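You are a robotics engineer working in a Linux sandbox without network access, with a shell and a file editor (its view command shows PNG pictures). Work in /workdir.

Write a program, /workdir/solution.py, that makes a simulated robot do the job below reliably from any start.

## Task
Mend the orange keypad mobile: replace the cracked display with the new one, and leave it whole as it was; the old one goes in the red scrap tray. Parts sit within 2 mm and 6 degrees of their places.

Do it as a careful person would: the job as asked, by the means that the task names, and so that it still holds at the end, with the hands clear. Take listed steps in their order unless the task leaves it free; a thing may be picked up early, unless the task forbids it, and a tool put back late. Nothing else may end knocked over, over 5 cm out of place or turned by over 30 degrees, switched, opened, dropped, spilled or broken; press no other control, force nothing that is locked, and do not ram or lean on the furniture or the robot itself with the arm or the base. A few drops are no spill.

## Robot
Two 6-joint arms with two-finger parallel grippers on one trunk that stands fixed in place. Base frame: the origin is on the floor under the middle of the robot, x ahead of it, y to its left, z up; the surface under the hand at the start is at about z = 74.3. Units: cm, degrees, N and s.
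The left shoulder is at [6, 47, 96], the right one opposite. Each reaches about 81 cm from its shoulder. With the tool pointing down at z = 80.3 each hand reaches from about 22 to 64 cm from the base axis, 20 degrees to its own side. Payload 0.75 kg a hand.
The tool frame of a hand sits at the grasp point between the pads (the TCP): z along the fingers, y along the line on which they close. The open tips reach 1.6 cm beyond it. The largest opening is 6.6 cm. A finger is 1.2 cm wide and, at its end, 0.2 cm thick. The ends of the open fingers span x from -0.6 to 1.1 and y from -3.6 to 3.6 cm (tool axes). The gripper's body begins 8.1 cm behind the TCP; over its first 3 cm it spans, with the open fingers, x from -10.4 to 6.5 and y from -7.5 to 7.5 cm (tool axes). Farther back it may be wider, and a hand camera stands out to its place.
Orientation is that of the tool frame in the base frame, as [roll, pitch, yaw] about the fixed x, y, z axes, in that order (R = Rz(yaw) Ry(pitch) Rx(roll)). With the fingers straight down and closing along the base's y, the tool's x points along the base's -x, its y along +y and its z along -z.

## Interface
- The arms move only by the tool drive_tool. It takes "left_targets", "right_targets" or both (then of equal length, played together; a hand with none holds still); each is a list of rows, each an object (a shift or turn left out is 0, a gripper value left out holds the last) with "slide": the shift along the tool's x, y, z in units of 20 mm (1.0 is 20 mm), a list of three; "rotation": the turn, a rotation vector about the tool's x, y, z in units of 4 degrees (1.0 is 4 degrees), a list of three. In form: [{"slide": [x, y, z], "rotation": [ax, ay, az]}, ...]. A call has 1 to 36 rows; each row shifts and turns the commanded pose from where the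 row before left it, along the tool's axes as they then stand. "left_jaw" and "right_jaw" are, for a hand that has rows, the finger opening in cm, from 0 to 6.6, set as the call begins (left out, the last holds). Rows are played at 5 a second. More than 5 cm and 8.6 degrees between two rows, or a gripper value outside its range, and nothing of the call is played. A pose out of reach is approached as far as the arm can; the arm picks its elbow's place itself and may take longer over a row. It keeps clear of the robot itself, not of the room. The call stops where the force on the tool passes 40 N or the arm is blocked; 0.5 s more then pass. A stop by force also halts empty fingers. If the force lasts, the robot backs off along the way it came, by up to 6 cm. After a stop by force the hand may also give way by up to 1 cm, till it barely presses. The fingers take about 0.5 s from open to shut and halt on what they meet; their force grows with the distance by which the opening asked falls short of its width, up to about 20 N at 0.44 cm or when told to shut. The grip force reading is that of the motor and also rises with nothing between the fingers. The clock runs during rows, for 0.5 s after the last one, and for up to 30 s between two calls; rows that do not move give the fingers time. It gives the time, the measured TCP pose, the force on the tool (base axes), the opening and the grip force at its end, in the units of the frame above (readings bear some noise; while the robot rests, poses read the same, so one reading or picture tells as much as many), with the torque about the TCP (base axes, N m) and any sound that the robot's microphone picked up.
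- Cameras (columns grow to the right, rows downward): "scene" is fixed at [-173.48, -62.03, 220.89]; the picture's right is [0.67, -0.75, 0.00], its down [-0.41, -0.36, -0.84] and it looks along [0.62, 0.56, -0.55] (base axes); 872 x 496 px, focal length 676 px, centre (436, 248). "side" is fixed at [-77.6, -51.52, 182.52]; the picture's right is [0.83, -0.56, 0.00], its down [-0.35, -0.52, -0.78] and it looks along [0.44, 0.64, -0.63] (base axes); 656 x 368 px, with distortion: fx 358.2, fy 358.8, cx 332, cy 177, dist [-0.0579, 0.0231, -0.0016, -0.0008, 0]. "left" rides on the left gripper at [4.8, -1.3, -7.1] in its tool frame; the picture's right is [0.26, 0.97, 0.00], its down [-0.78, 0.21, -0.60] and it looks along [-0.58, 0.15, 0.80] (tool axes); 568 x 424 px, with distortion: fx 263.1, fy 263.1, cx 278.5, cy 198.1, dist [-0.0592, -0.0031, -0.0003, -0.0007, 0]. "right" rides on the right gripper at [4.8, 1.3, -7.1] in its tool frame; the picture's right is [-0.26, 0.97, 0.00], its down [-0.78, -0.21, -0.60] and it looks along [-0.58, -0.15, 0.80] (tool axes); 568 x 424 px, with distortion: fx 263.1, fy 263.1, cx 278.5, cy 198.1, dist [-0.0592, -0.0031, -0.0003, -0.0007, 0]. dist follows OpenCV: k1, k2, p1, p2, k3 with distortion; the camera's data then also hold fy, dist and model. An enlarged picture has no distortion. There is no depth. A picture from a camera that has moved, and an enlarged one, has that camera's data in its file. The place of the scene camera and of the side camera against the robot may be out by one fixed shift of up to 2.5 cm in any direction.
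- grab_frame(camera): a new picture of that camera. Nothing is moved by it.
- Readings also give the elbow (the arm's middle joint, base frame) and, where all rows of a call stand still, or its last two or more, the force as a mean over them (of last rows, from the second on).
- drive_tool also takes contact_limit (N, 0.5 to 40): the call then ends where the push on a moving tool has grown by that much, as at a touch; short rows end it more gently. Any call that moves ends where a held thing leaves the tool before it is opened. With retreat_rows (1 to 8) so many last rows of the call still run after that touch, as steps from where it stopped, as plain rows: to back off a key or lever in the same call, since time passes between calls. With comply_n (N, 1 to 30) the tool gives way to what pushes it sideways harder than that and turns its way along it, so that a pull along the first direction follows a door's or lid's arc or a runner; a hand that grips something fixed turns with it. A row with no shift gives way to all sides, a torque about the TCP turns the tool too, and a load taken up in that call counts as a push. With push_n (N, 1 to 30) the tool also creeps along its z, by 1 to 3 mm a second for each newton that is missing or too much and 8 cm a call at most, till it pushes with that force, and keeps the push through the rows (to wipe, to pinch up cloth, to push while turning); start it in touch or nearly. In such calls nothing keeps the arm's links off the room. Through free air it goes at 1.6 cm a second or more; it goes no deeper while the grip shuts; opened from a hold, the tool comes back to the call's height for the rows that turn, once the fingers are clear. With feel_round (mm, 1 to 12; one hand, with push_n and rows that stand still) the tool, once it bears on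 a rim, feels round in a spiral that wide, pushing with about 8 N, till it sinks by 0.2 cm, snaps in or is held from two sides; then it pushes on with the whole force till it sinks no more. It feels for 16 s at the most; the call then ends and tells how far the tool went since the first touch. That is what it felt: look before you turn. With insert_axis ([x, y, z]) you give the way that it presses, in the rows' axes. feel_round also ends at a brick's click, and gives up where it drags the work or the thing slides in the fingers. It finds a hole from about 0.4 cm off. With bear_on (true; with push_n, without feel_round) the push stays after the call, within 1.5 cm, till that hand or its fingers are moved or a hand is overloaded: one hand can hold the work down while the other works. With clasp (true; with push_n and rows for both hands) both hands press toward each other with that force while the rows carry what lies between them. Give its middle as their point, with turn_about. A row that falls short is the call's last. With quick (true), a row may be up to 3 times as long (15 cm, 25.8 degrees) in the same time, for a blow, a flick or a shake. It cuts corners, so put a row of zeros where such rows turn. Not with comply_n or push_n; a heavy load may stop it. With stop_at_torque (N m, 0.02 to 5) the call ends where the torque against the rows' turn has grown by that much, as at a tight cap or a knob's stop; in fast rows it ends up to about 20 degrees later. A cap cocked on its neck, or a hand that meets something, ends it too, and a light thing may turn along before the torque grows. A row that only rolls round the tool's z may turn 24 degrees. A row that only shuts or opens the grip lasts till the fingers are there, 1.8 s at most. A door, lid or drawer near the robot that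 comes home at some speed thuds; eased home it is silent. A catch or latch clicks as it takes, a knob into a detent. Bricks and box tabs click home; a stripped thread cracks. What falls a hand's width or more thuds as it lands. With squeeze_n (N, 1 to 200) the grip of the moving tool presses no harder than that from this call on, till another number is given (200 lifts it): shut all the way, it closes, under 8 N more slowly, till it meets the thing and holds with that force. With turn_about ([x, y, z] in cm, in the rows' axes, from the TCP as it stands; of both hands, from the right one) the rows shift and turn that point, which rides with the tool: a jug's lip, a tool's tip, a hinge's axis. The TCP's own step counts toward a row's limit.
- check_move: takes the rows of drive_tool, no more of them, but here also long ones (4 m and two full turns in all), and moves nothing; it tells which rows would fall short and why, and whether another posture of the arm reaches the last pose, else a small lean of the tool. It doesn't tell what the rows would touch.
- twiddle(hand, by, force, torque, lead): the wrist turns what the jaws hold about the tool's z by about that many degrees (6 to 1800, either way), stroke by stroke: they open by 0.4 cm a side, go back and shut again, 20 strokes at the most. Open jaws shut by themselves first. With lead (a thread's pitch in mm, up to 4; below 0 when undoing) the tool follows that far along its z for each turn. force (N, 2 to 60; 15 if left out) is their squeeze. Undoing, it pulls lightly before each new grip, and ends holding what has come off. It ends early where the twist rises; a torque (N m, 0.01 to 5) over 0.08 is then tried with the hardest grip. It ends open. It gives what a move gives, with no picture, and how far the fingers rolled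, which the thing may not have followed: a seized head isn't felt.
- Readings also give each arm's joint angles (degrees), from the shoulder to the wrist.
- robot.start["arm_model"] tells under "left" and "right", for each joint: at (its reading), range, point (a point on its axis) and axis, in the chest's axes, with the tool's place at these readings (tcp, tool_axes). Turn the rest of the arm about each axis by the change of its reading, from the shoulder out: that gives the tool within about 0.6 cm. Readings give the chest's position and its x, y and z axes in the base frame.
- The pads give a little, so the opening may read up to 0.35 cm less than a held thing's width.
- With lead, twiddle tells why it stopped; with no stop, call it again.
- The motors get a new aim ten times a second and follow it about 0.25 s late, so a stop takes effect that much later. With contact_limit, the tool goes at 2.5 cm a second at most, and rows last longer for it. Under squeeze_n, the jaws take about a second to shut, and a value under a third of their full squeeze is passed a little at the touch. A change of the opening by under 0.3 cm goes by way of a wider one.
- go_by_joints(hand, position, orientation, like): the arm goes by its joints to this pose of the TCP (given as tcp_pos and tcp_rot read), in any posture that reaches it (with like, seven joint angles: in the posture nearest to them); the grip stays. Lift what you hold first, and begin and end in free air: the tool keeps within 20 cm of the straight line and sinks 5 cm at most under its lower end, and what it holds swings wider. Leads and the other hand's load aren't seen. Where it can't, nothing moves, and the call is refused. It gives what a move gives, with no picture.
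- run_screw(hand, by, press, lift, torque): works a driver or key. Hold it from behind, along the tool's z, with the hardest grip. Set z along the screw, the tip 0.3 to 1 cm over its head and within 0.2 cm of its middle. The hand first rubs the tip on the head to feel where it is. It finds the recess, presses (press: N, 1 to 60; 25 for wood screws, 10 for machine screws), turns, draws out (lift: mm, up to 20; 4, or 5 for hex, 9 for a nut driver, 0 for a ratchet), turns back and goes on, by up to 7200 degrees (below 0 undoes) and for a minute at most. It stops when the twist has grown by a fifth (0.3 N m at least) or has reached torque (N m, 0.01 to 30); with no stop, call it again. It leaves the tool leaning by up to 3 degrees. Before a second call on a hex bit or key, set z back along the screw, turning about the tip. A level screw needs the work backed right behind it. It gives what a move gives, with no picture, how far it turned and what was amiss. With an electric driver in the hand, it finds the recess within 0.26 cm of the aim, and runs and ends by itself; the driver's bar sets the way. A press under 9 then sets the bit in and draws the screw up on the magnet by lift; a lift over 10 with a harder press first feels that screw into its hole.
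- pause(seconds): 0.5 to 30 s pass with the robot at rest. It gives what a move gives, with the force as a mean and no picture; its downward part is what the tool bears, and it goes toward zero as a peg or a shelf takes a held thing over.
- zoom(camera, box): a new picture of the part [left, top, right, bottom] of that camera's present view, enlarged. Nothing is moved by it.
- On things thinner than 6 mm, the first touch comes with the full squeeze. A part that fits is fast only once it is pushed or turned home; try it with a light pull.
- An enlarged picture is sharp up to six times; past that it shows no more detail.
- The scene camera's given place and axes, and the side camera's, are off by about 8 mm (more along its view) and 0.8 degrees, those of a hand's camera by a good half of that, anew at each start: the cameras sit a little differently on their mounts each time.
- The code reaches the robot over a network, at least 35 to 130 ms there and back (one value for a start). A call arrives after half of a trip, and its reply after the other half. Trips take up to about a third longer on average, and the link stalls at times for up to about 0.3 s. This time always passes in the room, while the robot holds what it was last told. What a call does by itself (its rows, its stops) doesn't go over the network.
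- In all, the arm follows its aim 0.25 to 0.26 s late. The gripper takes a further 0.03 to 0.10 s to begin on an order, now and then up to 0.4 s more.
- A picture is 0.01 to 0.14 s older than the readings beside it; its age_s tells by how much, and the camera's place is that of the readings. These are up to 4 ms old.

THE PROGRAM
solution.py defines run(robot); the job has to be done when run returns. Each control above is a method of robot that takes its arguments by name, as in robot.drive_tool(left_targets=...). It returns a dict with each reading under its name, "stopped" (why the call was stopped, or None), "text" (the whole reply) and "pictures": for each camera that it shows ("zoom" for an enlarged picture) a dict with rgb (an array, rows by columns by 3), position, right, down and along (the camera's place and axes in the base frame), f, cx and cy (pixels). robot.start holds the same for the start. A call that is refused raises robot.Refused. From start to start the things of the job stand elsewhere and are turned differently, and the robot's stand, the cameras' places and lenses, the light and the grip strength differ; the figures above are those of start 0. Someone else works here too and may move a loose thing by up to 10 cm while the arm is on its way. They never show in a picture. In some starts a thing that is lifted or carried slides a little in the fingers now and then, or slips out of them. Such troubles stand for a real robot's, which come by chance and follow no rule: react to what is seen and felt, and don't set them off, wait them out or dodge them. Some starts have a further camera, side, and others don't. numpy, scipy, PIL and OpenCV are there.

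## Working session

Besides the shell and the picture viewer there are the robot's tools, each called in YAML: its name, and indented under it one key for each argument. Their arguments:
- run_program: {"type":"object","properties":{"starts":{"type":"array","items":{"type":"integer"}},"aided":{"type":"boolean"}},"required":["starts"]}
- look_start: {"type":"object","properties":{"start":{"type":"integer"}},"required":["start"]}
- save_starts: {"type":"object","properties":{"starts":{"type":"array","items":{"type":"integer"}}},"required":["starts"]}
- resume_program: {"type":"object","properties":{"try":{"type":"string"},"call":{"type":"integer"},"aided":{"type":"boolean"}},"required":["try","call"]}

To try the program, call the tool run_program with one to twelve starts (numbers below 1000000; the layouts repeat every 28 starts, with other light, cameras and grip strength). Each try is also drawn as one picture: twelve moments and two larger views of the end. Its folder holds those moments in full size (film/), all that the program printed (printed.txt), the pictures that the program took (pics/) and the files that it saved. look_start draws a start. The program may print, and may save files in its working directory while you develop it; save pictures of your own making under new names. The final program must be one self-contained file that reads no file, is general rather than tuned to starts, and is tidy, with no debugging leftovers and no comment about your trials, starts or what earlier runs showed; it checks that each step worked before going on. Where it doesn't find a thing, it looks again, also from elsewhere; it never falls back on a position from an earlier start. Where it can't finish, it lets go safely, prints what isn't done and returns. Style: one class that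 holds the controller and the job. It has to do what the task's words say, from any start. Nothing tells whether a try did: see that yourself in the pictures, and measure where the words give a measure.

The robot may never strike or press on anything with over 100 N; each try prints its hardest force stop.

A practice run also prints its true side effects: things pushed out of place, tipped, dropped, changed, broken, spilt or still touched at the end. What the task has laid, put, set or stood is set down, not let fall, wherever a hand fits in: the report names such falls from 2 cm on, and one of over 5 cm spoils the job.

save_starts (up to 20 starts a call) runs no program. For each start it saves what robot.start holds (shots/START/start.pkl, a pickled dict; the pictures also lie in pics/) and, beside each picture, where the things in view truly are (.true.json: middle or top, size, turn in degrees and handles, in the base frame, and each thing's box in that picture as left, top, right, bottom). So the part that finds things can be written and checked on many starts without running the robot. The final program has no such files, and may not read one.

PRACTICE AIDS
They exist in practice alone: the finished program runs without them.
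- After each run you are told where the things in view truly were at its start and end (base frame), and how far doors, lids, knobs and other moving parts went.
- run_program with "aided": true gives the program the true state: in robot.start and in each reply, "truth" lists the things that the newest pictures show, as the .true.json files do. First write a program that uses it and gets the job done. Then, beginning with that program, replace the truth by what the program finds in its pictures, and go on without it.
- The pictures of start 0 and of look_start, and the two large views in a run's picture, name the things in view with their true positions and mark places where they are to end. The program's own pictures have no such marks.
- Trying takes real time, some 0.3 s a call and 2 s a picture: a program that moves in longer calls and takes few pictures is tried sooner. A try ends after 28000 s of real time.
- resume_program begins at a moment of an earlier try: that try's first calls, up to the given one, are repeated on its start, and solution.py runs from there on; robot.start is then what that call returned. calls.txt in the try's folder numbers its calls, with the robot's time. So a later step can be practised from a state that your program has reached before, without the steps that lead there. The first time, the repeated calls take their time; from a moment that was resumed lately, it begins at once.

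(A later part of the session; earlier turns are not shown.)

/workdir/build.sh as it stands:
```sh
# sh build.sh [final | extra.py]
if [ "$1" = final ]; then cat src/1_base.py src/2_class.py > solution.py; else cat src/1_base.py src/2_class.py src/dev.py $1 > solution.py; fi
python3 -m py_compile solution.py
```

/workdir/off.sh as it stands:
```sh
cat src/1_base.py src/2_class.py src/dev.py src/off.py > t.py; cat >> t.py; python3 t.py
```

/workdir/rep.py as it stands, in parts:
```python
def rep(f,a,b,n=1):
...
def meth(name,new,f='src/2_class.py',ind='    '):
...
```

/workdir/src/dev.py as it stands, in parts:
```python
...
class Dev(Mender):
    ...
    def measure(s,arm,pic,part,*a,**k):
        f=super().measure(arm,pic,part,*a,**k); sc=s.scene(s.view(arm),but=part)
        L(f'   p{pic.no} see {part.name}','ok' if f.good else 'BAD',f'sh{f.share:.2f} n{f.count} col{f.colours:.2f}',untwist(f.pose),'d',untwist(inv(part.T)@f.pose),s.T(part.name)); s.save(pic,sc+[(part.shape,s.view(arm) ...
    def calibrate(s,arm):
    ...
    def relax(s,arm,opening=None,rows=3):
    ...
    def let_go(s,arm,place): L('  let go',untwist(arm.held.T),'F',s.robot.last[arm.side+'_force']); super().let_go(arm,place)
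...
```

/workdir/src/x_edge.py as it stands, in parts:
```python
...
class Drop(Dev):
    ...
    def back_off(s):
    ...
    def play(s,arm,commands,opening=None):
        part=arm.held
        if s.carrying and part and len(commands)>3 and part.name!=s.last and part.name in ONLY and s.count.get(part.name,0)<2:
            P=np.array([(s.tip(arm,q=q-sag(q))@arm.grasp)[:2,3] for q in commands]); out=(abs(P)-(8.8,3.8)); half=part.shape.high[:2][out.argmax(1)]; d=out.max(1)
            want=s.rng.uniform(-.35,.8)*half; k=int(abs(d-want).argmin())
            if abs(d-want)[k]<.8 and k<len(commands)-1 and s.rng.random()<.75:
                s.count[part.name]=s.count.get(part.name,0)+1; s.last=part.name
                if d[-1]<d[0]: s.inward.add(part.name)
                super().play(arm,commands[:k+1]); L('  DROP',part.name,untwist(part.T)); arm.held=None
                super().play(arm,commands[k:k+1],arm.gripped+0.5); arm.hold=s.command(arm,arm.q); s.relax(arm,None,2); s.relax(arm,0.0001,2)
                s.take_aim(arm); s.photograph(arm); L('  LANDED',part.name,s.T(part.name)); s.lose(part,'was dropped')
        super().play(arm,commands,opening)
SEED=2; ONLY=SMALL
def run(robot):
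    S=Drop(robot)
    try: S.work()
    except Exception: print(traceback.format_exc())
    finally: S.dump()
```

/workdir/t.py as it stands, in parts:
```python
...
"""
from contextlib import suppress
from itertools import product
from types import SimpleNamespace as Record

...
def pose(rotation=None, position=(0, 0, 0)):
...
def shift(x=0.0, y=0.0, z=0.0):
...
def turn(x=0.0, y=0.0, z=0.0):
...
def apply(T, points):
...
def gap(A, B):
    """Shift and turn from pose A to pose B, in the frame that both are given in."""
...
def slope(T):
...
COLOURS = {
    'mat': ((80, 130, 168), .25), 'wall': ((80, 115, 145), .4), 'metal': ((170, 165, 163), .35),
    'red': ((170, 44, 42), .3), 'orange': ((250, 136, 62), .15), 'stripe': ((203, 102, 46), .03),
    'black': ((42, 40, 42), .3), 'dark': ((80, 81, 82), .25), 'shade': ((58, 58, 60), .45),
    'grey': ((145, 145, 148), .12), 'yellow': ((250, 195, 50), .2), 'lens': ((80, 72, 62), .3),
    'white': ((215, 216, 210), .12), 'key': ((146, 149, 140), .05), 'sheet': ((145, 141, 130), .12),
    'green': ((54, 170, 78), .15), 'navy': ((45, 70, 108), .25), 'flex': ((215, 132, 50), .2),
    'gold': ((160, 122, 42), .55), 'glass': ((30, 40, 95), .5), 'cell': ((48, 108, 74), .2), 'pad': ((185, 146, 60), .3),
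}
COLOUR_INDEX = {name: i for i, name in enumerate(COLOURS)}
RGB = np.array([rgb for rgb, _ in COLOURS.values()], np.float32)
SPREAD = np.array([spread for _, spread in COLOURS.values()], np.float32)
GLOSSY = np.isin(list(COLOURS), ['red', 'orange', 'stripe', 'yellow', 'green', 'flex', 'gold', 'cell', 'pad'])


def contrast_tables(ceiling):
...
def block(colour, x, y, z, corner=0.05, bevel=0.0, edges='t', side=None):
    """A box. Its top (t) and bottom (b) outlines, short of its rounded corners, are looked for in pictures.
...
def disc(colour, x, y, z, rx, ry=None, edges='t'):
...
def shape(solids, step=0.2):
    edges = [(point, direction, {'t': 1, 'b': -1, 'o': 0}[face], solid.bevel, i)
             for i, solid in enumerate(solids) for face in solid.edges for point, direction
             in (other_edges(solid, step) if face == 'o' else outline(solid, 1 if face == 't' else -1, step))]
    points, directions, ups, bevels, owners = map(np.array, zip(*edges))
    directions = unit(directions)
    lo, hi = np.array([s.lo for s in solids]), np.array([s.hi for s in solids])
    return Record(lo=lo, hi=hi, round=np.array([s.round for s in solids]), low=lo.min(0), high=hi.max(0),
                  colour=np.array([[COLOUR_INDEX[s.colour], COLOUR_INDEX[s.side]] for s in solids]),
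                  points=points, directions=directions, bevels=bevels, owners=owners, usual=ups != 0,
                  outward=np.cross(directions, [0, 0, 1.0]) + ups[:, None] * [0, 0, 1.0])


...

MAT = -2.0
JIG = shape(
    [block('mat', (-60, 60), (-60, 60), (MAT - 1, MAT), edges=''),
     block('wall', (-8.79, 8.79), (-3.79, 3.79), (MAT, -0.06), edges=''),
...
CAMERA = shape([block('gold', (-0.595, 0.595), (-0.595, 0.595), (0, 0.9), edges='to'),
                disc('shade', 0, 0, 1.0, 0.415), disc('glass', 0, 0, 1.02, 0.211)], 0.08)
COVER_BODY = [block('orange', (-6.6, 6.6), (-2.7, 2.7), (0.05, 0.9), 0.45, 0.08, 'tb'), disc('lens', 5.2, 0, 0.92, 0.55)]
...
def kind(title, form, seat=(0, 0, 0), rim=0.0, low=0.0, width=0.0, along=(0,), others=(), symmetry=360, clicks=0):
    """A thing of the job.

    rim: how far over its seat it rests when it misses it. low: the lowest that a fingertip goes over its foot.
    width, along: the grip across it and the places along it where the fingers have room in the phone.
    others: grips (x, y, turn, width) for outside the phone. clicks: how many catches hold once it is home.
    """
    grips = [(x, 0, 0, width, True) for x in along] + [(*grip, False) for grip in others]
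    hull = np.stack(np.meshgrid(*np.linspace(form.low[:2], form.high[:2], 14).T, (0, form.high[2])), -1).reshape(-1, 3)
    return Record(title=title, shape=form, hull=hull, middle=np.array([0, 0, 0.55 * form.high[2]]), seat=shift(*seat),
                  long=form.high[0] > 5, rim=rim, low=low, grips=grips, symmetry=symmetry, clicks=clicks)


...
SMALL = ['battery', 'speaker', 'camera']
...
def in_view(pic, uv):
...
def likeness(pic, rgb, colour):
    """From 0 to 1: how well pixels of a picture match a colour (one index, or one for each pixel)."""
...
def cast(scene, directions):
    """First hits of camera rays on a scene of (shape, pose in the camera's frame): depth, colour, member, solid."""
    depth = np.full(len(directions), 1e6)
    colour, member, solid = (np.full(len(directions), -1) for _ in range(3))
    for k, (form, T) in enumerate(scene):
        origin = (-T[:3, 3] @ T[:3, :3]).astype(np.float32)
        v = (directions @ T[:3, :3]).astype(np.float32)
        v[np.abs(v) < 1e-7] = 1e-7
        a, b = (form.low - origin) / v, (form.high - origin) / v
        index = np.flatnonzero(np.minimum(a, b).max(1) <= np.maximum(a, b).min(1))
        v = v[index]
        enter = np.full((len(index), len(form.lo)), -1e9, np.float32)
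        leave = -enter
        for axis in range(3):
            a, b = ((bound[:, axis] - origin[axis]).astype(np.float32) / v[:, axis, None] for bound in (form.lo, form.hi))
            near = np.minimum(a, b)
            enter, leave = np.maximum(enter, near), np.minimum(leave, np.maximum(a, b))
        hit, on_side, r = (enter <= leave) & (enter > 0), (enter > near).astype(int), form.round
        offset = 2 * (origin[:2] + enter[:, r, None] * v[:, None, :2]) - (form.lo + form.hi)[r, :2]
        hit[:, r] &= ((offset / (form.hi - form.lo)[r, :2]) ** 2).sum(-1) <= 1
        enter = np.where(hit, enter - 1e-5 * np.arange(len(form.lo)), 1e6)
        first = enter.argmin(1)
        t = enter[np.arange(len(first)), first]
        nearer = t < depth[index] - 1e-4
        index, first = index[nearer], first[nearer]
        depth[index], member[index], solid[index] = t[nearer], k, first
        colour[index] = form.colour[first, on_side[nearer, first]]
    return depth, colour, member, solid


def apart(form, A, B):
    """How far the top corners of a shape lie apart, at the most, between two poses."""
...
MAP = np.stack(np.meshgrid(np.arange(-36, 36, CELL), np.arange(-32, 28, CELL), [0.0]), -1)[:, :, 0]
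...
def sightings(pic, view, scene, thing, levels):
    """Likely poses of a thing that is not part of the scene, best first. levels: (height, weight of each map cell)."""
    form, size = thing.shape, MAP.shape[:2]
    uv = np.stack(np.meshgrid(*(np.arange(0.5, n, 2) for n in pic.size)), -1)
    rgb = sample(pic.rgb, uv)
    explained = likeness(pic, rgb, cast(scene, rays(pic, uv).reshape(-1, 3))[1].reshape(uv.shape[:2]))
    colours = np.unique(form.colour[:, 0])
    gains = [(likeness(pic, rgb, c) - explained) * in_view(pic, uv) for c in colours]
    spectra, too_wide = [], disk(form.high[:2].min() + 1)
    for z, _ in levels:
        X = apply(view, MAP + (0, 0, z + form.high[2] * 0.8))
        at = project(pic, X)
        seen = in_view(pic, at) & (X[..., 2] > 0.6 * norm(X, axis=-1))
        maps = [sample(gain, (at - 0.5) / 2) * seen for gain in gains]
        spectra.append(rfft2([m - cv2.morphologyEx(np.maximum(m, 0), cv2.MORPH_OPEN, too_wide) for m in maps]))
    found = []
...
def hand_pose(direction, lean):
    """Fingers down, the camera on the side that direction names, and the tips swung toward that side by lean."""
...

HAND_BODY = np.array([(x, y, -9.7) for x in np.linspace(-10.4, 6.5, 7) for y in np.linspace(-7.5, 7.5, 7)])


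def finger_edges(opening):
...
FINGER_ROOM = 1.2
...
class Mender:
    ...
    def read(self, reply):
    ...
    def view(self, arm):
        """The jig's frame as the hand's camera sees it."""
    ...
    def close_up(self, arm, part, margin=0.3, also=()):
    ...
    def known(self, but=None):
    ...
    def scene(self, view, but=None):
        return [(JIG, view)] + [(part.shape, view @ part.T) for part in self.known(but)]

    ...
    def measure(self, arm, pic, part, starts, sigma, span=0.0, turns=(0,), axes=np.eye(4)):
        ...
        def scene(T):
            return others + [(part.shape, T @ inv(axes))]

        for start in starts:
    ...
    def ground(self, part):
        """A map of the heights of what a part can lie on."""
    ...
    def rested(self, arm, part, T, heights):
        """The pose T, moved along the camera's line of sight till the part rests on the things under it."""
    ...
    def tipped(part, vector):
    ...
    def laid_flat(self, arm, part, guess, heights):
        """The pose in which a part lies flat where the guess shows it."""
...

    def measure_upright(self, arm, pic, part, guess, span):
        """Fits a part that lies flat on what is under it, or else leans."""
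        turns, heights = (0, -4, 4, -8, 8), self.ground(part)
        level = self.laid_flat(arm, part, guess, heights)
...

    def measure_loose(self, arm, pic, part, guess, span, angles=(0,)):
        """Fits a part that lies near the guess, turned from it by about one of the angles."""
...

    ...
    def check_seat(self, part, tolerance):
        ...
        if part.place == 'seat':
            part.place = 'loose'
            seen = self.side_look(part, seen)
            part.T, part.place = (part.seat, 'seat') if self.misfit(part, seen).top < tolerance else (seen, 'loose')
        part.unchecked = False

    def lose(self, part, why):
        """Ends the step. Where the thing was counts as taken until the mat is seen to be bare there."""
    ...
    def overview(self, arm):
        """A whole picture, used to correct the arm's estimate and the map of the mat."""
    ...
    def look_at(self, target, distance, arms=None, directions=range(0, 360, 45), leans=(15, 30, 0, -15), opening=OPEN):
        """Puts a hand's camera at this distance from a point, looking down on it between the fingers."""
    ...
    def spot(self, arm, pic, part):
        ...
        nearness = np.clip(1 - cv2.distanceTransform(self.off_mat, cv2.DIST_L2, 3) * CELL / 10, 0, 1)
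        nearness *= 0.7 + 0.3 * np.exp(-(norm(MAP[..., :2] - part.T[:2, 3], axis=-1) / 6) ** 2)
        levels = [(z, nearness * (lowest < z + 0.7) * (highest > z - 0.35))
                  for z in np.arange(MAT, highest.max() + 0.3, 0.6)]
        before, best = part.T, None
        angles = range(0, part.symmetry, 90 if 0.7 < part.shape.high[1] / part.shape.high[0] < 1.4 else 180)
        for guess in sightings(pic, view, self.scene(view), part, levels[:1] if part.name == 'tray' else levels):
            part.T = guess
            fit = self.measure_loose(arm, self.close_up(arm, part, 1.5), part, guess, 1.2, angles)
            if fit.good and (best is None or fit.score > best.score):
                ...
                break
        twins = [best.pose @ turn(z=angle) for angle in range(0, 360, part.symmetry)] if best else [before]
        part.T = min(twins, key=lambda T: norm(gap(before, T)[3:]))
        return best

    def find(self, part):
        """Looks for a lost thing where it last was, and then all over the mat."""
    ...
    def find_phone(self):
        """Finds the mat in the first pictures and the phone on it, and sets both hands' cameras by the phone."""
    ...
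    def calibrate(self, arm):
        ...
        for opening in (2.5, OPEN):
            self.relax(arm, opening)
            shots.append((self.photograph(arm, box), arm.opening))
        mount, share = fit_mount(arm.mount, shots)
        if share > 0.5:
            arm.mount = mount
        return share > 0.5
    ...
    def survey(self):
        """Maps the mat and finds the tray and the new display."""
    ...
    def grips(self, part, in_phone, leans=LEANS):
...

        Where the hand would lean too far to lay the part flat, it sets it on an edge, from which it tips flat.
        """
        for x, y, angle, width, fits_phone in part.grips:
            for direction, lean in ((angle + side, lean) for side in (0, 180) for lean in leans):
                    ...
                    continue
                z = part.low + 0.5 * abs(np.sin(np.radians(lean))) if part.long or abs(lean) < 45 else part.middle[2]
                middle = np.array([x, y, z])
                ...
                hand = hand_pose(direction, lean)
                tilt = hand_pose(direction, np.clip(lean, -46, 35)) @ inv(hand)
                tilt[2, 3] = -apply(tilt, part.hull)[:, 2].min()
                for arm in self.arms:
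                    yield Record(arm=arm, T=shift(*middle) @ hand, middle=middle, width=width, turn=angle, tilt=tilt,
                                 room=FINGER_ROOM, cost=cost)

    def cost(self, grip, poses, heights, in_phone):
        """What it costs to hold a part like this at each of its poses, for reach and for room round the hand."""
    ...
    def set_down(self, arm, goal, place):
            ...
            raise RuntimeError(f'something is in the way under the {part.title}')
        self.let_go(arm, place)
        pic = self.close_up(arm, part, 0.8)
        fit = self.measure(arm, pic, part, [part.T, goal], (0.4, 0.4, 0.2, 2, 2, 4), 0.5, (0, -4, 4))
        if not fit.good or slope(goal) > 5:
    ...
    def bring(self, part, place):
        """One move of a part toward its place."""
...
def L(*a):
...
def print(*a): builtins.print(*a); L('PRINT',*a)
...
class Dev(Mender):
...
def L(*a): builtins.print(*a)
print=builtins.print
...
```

View /workdir/m.png

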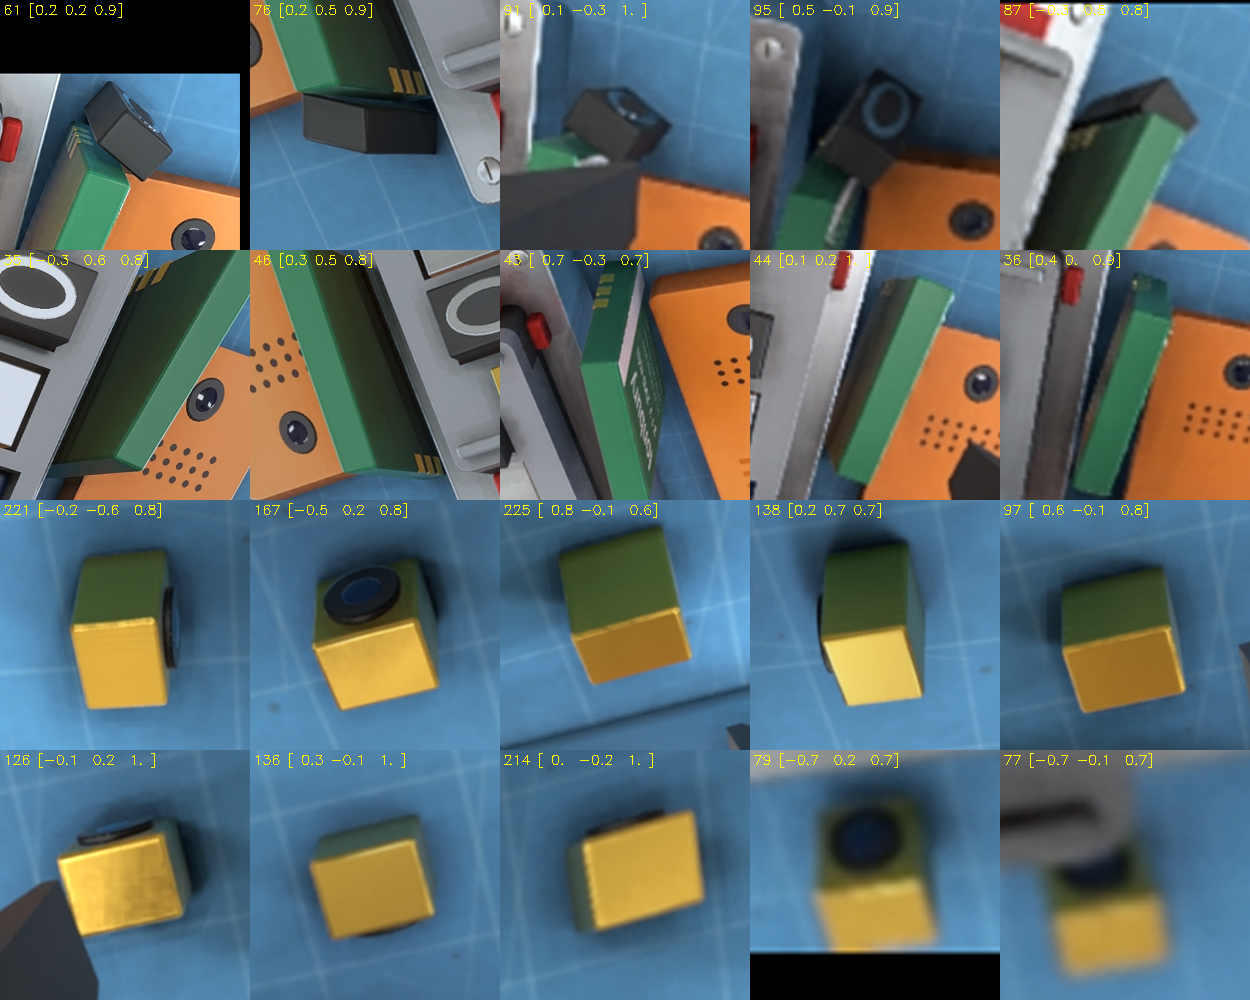

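```bash
cd /workdir && for f in 1_base 2_class; do cp src/$f.py src/$f.bak8; done; python3 - <<'E'
from rep import *
rep(1, """'pad': ((185, 146, 60), .3),
}
COLOUR_INDEX = {name: i for i, name in enumerate(COLOURS)}
""", """'pad': ((185, 146, 60), .3),
    'olive': ((66, 82, 45), .35), 'moss': ((32, 62, 42), .5),
}
COLOUR_INDEX = {name: i for i, name in enumerate(COLOURS)}
# What colours turn into on an upright face, which gets little light and mirrors the mat.
DIMMED = {'gold': 'olive', 'pad': 'olive', 'cell': 'moss', 'dark': 'black', 'shade': 'black', 'white': 'wall'}
DIM = np.array([COLOUR_INDEX[DIMMED.get(name, name)] for name in COLOURS])
""")
rep(1, """owners=owners, usual=ups != 0,
                  outward=np.cross(directions, [0, 0, 1.0]) + ups[:, None] * [0, 0, 1.0])
""", """owners=owners, usual=ups != 0, up=2,
                  outward=np.cross(directions, [0, 0, 1.0]) + ups[:, None] * [0, 0, 1.0])


def as_lit(form, T):
    \"\"\"A shape as it looks in a pose: of one that has tumbled, only the face that is now on top is bright.\"\"\"
    if slope(T) < TUMBLED:
        return form
    return Record(**{**vars(form), 'colour': np.c_[form.colour[:, 0], DIM[form.colour[:, 0]]],
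                     'up': np.abs(T[2, :3]).argmax(), 'usual': form.usual | True})
""")
rep(1, "MAT = -2.0\n", "MAT = -2.0\nTUMBLED = 70\n")
rep(1, """        for axis in range(3):
            a, b = ((bound""", """        for axis in (form.up - 2, form.up - 1, form.up):
            a, b = ((bound""")
rep(1, """                disc('shade', 0, 0, 1.0, 0.415), disc""", """                block('shade', (-0.29, 0.29), (-0.29, 0.29), (0.9, 0.99), edges=''),
                disc('shade', 0, 0, 1.0, 0.415), disc""")
rep(1, """    gains = [(likeness(pic, rgb, c) - explained) * in_view(pic, uv) for c in colours]
""", """    gains = [likeness(pic, rgb, c) for c in colours]
    if thing.name in SMALL:
        # It may show any of its faces.
        body = np.maximum(*(likeness(pic, rgb, c) for c in (form.colour[0, 0], DIM[form.colour[0, 0]])))
        gains = [np.maximum(gain, 0.7 * body) for gain in gains]
    gains = [(gain - explained) * in_view(pic, uv) for gain in gains]
""")
rep(1, """HAND_BODY = np.array([(x, y, -9.7) for x in np.linspace(-10.4, 6.5, 7) for y in np.linspace(-7.5, 7.5, 7)])
""", """HAND_BODY = np.array([(x, y, -9.7) for x in np.linspace(-10.4, 6.5, 7) for y in np.linspace(-7.5, 7.5, 7)]
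                     + [(6.3, y, -8.7) for y in (-3, 0, 3)])
""")
rep(1, "from contextlib import suppress\n", "from contextlib import suppress\nfrom copy import copy\n")
rep(2, "[(part.shape, view @ part.T) for part in self.known(but)]", "[(as_lit(part.shape, part.T), view @ part.T) for part in self.known(but)]")
rep(2, """            return others + [(part.shape, T @ inv(axes))]
""", """            return others + [(as_lit(part.shape, start), T @ inv(axes))]
""")
rep(2, """    def measure_upright(self, arm, pic, part, guess, span):
        \"\"\"Fits a part that lies flat on what is under it, or else leans.\"\"\"
""", """    def measure_loose_(self, arm, pic, part, guess, span):
        \"\"\"Fits a part that lies flat on what is under it, or else leans; one that has tumbled, as the guess has it.\"\"\"
        if part.name in SMALL and slope(guess) > TUMBLED:
            return self.measure_tumbled(arm, pic, part, [guess], span)
""")
meth('measure_loose', '''    def measure_tumbled(self, arm, pic, part, starts, span):
        level_axes = pose(starts[0][:3, :3].T, part.middle)
        return self.measure(arm, pic, part, starts, (0.5, 0.5, 0.15, 7, 7, 8), span, axes=level_axes)

    def tumbles(self, arm, pic, part, guess):
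        """The best fits of a small part that lies near the guess on a side or upside down."""
        heights, fits = self.ground(part), []
        level = self.laid_flat(arm, part, guess, heights)
        for vector in [(90, 0), (180, 0)] + [(0, 90)] * (part.symmetry > 90):
            for angle in range(0, 180, 15):
                start = self.rested(arm, part, level @ turn(z=angle) @ self.tipped(part, vector), heights)
                fits.append(self.measure_tumbled(arm, pic, part, [start], part.shape.high[:2].max() / 2 + 0.5))
        return self.ranked(fits)[:2]

    @staticmethod
    def ranked(fits):
        """Sorts fits to one picture by their merit, which counts the edges found and all the colour explained."""
        most = max(1, *(fit.explained for fit in fits))
        for fit in fits:
            fit.merit = fit.share * min(1, fit.count / 20) + fit.explained / most
        return sorted(fits, key=lambda fit: -fit.merit)

    def all_fits(self, arm, pic, part, guess):
        """Fits of a part that lies somewhere near the guess, turned any way."""
        step = 90 if 0.7 < part.shape.high[1] / part.shape.high[0] < 1.4 else 180
        fits = [self.measure_loose(arm, pic, part, guess @ turn(z=angle), 1.2) for angle in range(0, part.symmetry, step)]
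        best = max(fits, key=lambda fit: (fit.good, fit.score))
        return self.ranked([best] + self.tumbles(arm, pic, part, guess)) if self.doubtful(part, best) else [best]

    @staticmethod
    def doubtful(part, fit):
        """Whether this is a small part that may have tumbled."""
        return part.name in SMALL and not (fit.sure and fit.share > 0.9 and slope(fit.pose) < 10)

    def study(self, part):
        """Looks at a small part from all round, and takes the pose that fits all the views best."""
        looks, poses = [], [part.T]
        for direction in range(0, 360, 90):
            arm = self.look_at(apply(part.T, part.middle), 18, directions=direction + np.array([0, -30, 30]),
                               leans=(0, -10, 10))
            if arm:
                self.overview(arm)
                pic = self.close_up(arm, part, 2)
                looks.append((copy(arm), pic))
                guess = self.laid_flat(arm, part, part.T, self.ground(part))
                poses += [fit.pose for fit in self.all_fits(arm, pic, part, guess)[:2]]
        candidates = []
        for T, vector in product(poses, ((0, 0, 0), (180, 0, 0), (0, 180, 0), (0, 0, 180))):
            twin = T @ self.tipped(part, vector)
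            if all(apart(part.shape, twin, other) > 0.4 for other in candidates):
                candidates.append(twin)
        table = [[self.measure_tumbled(arm, pic, part, [T], 0.5) for T in candidates] for arm, pic in looks]
        for fits in table:
            self.ranked(fits)
        if looks:
            best = max(zip(*table), key=lambda fits: sum(fit.merit for fit in fits))
            self.adopt(part, max(best, key=lambda fit: fit.score).pose)

    @staticmethod
    def adopt(part, T):
        """Notes a part's pose; of those that look alike, the one that is turned least from the last."""
        twins = [T @ turn(z=angle) for angle in range(0, 360, part.symmetry)]
        part.T = min(twins, key=lambda twin: norm(gap(part.T, twin)[3:]))
''')
rep(2, "def measure_loose_(", "def measure_loose(")
rep(2, """        angles = range(0, part.symmetry, 90 if 0.7 < part.shape.high[1] / part.shape.high[0] < 1.4 else 180)
""", "")
rep(2, "self.measure_loose(arm, self.close_up(arm, part, 1.5), part, guess, 1.2, angles)", "self.all_fits(arm, self.close_up(arm, part, 1.5), part, guess)[0]")
rep(2, """        twins = [best.pose @ turn(z=angle) for angle in range(0, 360, part.symmetry)] if best else [before]
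        part.T = min(twins, key=lambda T: norm(gap(before, T)[3:]))
""", """        part.T = before
        if best:
            self.adopt(part, best.pose)
""")
rep(2, """            if fit:
                part.place = 'loose'
                return
""", """            if fit:
                if self.doubtful(part, fit):
                    self.study(part)
                part.place = 'loose'
                return
""")
rep(2, """        nearness *= 0.7 + 0.3 * np.exp(-(norm(MAP[..., :2] - part.T[:2, 3], axis=-1) / 6) ** 2)
""", """        distance = norm(MAP[..., :2] - part.T[:2, 3], axis=-1)
        nearness *= 0.7 + 0.3 * np.exp(-(distance / 6) ** 2) - 0.35 * (distance > 13) * (part.name in SMALL)
""")
rep(2, """        Where the hand would lean too far to lay the part flat, it sets it on an edge, from which it tips flat.
        \"\"\"
""", """        The tilt is that in which the part is set down.
        \"\"\"
""")
rep(2, """                tilt = hand_pose(direction, np.clip(lean, -46, 35)) @ inv(hand)
                tilt[2, 3] = -apply(tilt, part.hull)[:, 2].min()
                for arm in self.arms:
                    yield Record(arm=arm, T=shift(*middle) @ hand, middle=middle, width=width, turn=angle, tilt=tilt,
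                                 room=FINGER_ROOM, cost=cost)
""", """                for arm, (degrees, extra) in product(self.arms, self.tilts(part, angle, lean)):
                    tilt = hand_pose(direction, lean - degrees) @ inv(hand)
                    tilt[2, 3] = -apply(tilt, part.hull)[:, 2].min()
                    yield Record(arm=arm, T=shift(*middle) @ hand, middle=middle, width=width, turn=angle, tilt=tilt,
                                 room=FINGER_ROOM, cost=cost + extra)

    @staticmethod
    def tilts(part, angle, lean):
        \"\"\"How far from flat a part can be set down from a grip, each with a cost.

        Where the hand would lean too far to lay it flat, it is set on an edge, from which it tips flat or, if it was
        upside down, onto a side. As a last resort, one that has tumbled is moved as it lies to where there is more room.
        \"\"\"
        balance = np.degrees(np.arctan(2 * part.shape.high[int(angle > 0)] / part.shape.high[2]))
        lying = 90 * round(slope(part.T) / 90)
        most = (180 - balance if lying == 180 else balance) - 14
        degrees = np.clip(lean - np.clip(lean, -46, 35), -most, most)
        yield degrees, abs(degrees) / 15
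        if part.name in SMALL and lying and abs(lean) > 45:
            yield np.copysign(lying, lean), 25
""")
rep(2, """        self.let_go(arm, place)
        pic = self.close_up(arm, part, 0.8)
""", """        if part.name in SMALL and slope(goal) > 20:
            return self.let_go(arm, 'lost')
        self.let_go(arm, place)
        pic = self.close_up(arm, part, 0.8)
""")
rep(2, """            self.relax(arm, opening)
            raise RuntimeError(f'the fingers missed the {part.title}')
""", """            self.relax(arm, opening)
            if part.name in SMALL and part.place == 'loose':
                self.lose(part, 'does not lie as it seemed to')
            raise RuntimeError(f'the fingers missed the {part.title}')
""")
rep(1, "middle=np.array([0, 0, 0.55 * form.high[2]])", "middle=np.array([0, 0, 0.48 * form.high[2]])")
rep(2, "abs(lean) < 45 else part.middle[2]", "abs(lean) < 45 else part.low")
rep(3, "sc+[(part.shape,s.view(arm)@f.pose)]", "sc+[(as_lit(part.shape,f.pose),s.view(arm)@f.pose)]")
E
sh build.sh; sed -n '/def save/,+8p;/def photograph/,+10p' src/dev.py | cut -c1-220; sh off.sh < dev/tumble.py
```

```text
    def photograph(s,arm,box=None):
        pic=super().photograph(arm,box); s.nv+=1; pic.no=s.nv; shot=dict(s.robot.shot); shot['rgb']=cv2.imencode('.png',shot['rgb'])[1]
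        import zlib; open(f'p{s.nv:03d}.pkl','wb').write(zlib.compress(pickle.dumps(dict(shot=shot,side=arm.side,state=s.state(),truth=s.true(),origin=s.origin)),1))
        return pic
    def save(s,pic,scene,moving,tag): cv2.imwrite(f'v{pic.no:03d}{tag}.jpg',overlay(pic,scene,moving,f'{pic.no} {tag}')[:,:,::-1])
    def save(s,pic,scene,moving,tag): cv2.imwrite(f'v{pic.no:03d}{tag}.jpg',overlay(pic,scene,moving,f'{pic.no} {tag}')[:,:,::-1])
    def fix(s,arm,pic,span=None,guess=None):
    def fix(s,arm,pic,span=None,guess=None):
        before=s.tip(arm); ok=super().fix(arm,pic,span,guess); sc=s.scene(s.view(arm)); mv=[0]+[i+1 for i,p in enumerate(s.known()) if p.place=='seat']
        before=s.tip(arm); ok=super().fix(arm,pic,span,guess); sc=s.scene(s.view(arm)); mv=[0]+[i+1 for i,p in enumerate(s.known()) if p.place=='seat']
        e=visible_edges(pic,sc,mv); n=0
        e=visible_edges(pic,sc,mv); n=0
        if len(e.X): r,f,_=edge_offsets(pic,e,2); n=int((f&(abs(r)<1)).sum())
        if len(e.X): r,f,_=edge_offsets(pic,e,2); n=int((f&(abs(r)<1)).sum())
        L(f'   p{pic.no} fix',arm.side[0],'ok' if ok else 'FAILED',f'{n}/{len(e.X)} jump',gap(before,s.tip(arm)),'tip',s.tip(arm)[:3,3]); s.save(pic,sc,mv,'fix'); return ok
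        L(f'   p{pic.no} fix',arm.side[0],'ok' if ok else 'FAILED',f'{n}/{len(e.X)} jump',gap(before,s.tip(arm)),'tip',s.tip(arm)[:3,3]); s.save(pic,sc,mv,'fix'); return ok
    def measure(s,arm,pic,part,*a,**k):
    def measure(s,arm,pic,part,*a,**k):
        f=super().measure(arm,pic,part,*a,**k); sc=s.scene(s.view(arm),but=part)
        L(f'   p{pic.no} see {part.name}','ok' if f.good else 'BAD',f'sh{f.share:.2f} n{f.count} col{f.colours:.2f}',untwist(f.pose),'d',untwist(inv(part.T)@f.pose),s.T(part.name)); s.save(pic,sc+[(as_lit(part.shape,f.po
038_start19 battery [-9.  8.]  l32/23/12 l18/61/20 l8/61/22 l32/23/13| l8/63/16 l8/52/21 l22/33/12 l52/3/7| l42/88/25 l42/91/23 l32/91/30 l42/91/32 0.7s
038_start19 speaker [  8. -11.]  r52/3/7 r32/23/10 r32/23/12 r32/23/9| r32/23/7 r32/23/9 l32/23/10 l42/13/6| r42/96/22 l42/103/20 r32/112/21 r42/103/19 0.4s
038_start19 camera [11.  2.]  r22/33/10 r32/23/10 r12/35/17 r12/35/14| r52/3/7 r12/35/14 r22/33/16 r22/33/10| r42/103/23 r32/113/24 r42/103/21 r42/103/21 0.4s
038_start22 battery [-10.  -8.]  r52/3/7 r42/13/11 l2/42/21 l32/23/12| r42/13/8 l2/42/17 l52/0/11 l60/0/4| l42/88/28 l42/88/20 l42/180/37 r42/88/20 0.5s
038_start22 speaker [11.  0.]  r42/13/9 r42/13/9 r12/43/16 r22/33/12| r42/13/7 r12/40/20 r22/90/35 r12/40/20| r42/103/24 r52/93/25 r42/103/21 r52/93/20 0.4s
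038_start22 camera [11. -4.]  r32/23/9 r32/23/10 r22/33/15 r22/33/11| r42/13/6 r22/33/10 r22/33/14 r32/23/9| r32/113/23 r32/113/23 r42/103/20 r32/113/20 0.3s
038_start18 battery [10. -8.]  r52/3/7 r32/23/11 r22/33/17 l42/13/11| r52/3/8 r22/33/12 l42/13/9 l60/0/5| r42/88/23 l52/88/20 r42/88/24 r52/88/19 0.6s
038_start18 speaker [  7. -13.]  r42/13/8 r32/23/11 r32/23/13 l32/23/11| r42/13/8 r32/23/9 l32/23/10 l32/23/7| l32/112/23 l32/112/20 r42/103/21 r32/112/21 0.6s
038_start18 camera [11. -2.]  r32/23/9 r32/23/10 r12/32/18 l32/23/13| r42/13/7 r12/35/14 l32/23/11 r32/23/9| r32/113/23 r32/113/23 r42/103/20 r42/103/20 0.4s
```

```bash
cd /workdir && python3 - <<'E'
from rep import *
rep(3, """        f=super().measure(arm,pic,part,*a,**k); sc=s.scene(s.view(arm),but=part)
""", """        f=super().measure(arm,pic,part,*a,**k)
        return f if s.quiet else s.show(arm,pic,part,f)
    quiet=0
    def all_fits(s,arm,pic,part,guess):
        s.quiet+=1; fits=super().all_fits(arm,pic,part,guess); s.quiet-=1; s.show(arm,pic,part,fits[0]); return fits
    def study(s,part):
        L('  study',part.name); s.quiet+=1; t=time.process_time()
        try: super().study(part)
        finally: s.quiet-=1
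        L('  studied',apply(part.T,part.middle),'up',part.T[:3,2],'t%.0f'%slope(part.T),s.T(part.name),'cpu %.0f'%(time.process_time()-t))
    def show(s,arm,pic,part,f):
        sc=s.scene(s.view(arm),but=part)
""")
s=open('src/x_edge.py').read()
s=s[:s.index('SEED=2;')]+'''    def back_off(s): Dev.back_off(s)
    def mend(s):
        s.find_phone(); s.survey(); s.bring(s.parts['cover'],'mat')
        for name in ORDER:
            part=s.parts[name]; fails=0; s.last=None; s.count[name]=1
            if part.place!='seat': continue
            for i in range(14):
                try:
                    if part.place=='lost': s.find(part)
                    elif i and part.place=='seat': break
                    else: s.bring(part,'seat' if i else 'mat')
                except RuntimeError as e:
                    print(f'Trying again: {e}.'); s.back_off(); fails+=1+2*('nowhere' in str(e))
                    if fails>5: break
            print('RESULT',name,part.place,i)
SEED=2; ONLY=SMALL; ORDER=['camera','speaker','battery']*2
'''+s[s.index('def run(robot)'):]
open('src/x_tumble.py','w').write(s.replace('s.rng.random()<.75','True'))
E
sh build.sh; (cat dev/lean.py; echo "replay_spots('037_start18','camera',5,42); replay_spots('037_start18','battery',1,28); replay_spots('037_start21','camera',3,137); replay_spots('037_start19','speaker',3,164); replay_spots('039_start46','speaker',4,58);replay_spots('039_start46','battery',2,20);replay_spots('039_start50','battery',1,20)") | sh off.sh
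```

```text
037_start18 43 1s T 12.1,-0.9 top-0.8 t90 None
037_start18 47 0s T 12.1,-0.9 top-0.8 t90 None
037_start18 48 2s T 12.1,-0.9 top-0.8 t90 None
037_start18 51 2s T 12.1,-0.9 top-0.8 t90 None
037_start18 52 2s T 12.1,-0.9 top-0.8 t90 ('sh0.74 n71 col0.71 sure=True', array([12.1, -0.9, -1.5]), 'up', array([ 1.,  0., -0.]))
037_start18 30 4s T 2.8,-7.2 top0.1 t164 ('sh0.79 n124 col0.89 sure=True', array([ 2.8, -7.3, -1.1]), 'up', array([-0. , -0.3, -1. ]))
037_start21 137 2s T 9.5,-0.2 top-0.8 t90 ('sh0.74 n31 col0.76 sure=False', array([ 9.4, -0.2, -1.5]), 'up', array([ 0.,  0., -1.]))
037_start21 140 2s T 9.5,-0.2 top-0.8 t90 None
037_start21 143 2s T 9.5,-0.2 top-0.8 t90 ('sh0.47 n38 col0.70 sure=False', array([ 9.3, -0.1, -1.5]), 'up', array([ 0.,  0., -1.]))
037_start19 165 3s T 5.5,-8.8 top-0.5 t90 ('sh0.85 n33 col0.79 sure=False', array([ 5.7, -8.8, -1.3]), 'up', array([ 1. ,  0.3, -0. ]))
037_start19 167 2s T 5.5,-8.8 top-0.5 t90 ('sh0.72 n47 col0.80 sure=True', array([ 5.7, -8.7, -1.3]), 'up', array([ 1. ,  0.3, -0. ]))
037_start19 171 3s T 5.5,-8.8 top-0.5 t90 ('sh0.84 n54 col0.82 sure=True', array([ 5.6, -8.7, -1.3]), 'up', array([1. , 0.3, 0.1]))
039_start46 59 3s T 6.4,-5.7 top1.0 t90 None
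039_start46 63 1s T 6.4,-5.7 top1.0 t90 None
039_start46 67 4s T 6.4,-5.7 top1.0 t90 None
039_start46 71 1s T 6.4,-5.7 top1.0 t90 None
039_start46 24 0s T 3.3,-4.8 top2.0 t90 None
039_start46 25 1s T 3.3,-4.8 top2.0 t90 None
039_start50 34 4s T -6.1,-6.0 top0.7 t161 ('sh0.88 n58 col0.79 sure=True', array([-6.6, -5.4, -1.1]), 'up', array([-0.3, -0. ,  1. ]))
```

```bash
cd /workdir && ls && ls src dev && cat build.sh && wc -l src/*.py && ls runs | tail -20
```

```text
__pycache__
after.txt
b.sh
before.txt
build.sh
d7.pkl
dev
fing.py
fits7.pkl
lay.py
lg.sh
m.png
m2.png
mk.sh
mont.py
mv.py
off.sh
pics
plot.py
rep.py
runs
shots
sm.py
solution.py
src
start0
t.py
top.py
v.sh
w.sh
dev:
colours.pkl
core.py
crop.py
dbg.py
devbase.py
e1.py
e10.py
e11.py
e12.py
e13.py
e14.py
e15.py
e16.py
e2.py
e3.py
e4.py
e5.py
e6.py
e7.py
e8.py
e9.py
first.py
gate.py
gather.py
head.py
insstat.py
kin.py
ld.py
lean.py
lib0.py
model.py
regress.py
seated.py
servo0.py
sink.py
steep.py
synth.py
t1.py
tumble.py
vis.py
vis0.py
x.py

src:
1_base.bak5
1_base.bak7
1_base.bak8
1_base.py
1_base.py.bak6
2_class.bak5
2_class.bak7
2_class.bak8
2_class.py
2_class.py.bak6
dev.py
off.py
x_drop.py
x_edge.py
x_hold.py
x_survey.py
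x_tumble.py
# sh build.sh [final | extra.py]
if [ "$1" = final ]; then cat src/1_base.py src/2_class.py > solution.py; else cat src/1_base.py src/2_class.py src/dev.py $1 > solution.py; fi
python3 -m py_compile solution.py
   695 src/1_base.py
  1247 src/2_class.py
   109 src/dev.py
    50 src/off.py
    25 src/x_drop.py
    37 src/x_edge.py
    19 src/x_hold.py
     4 src/x_survey.py
    52 src/x_tumble.py
  2238 total
036_start19
036_start20
036_start21
037_start18
037_start19
037_start20
037_start21
038_start18
038_start19
038_start20
038_start21
038_start22
038_start23
038_start24
038_start25
038_start26
038_start27
039_start46
039_start47
039_start50
```

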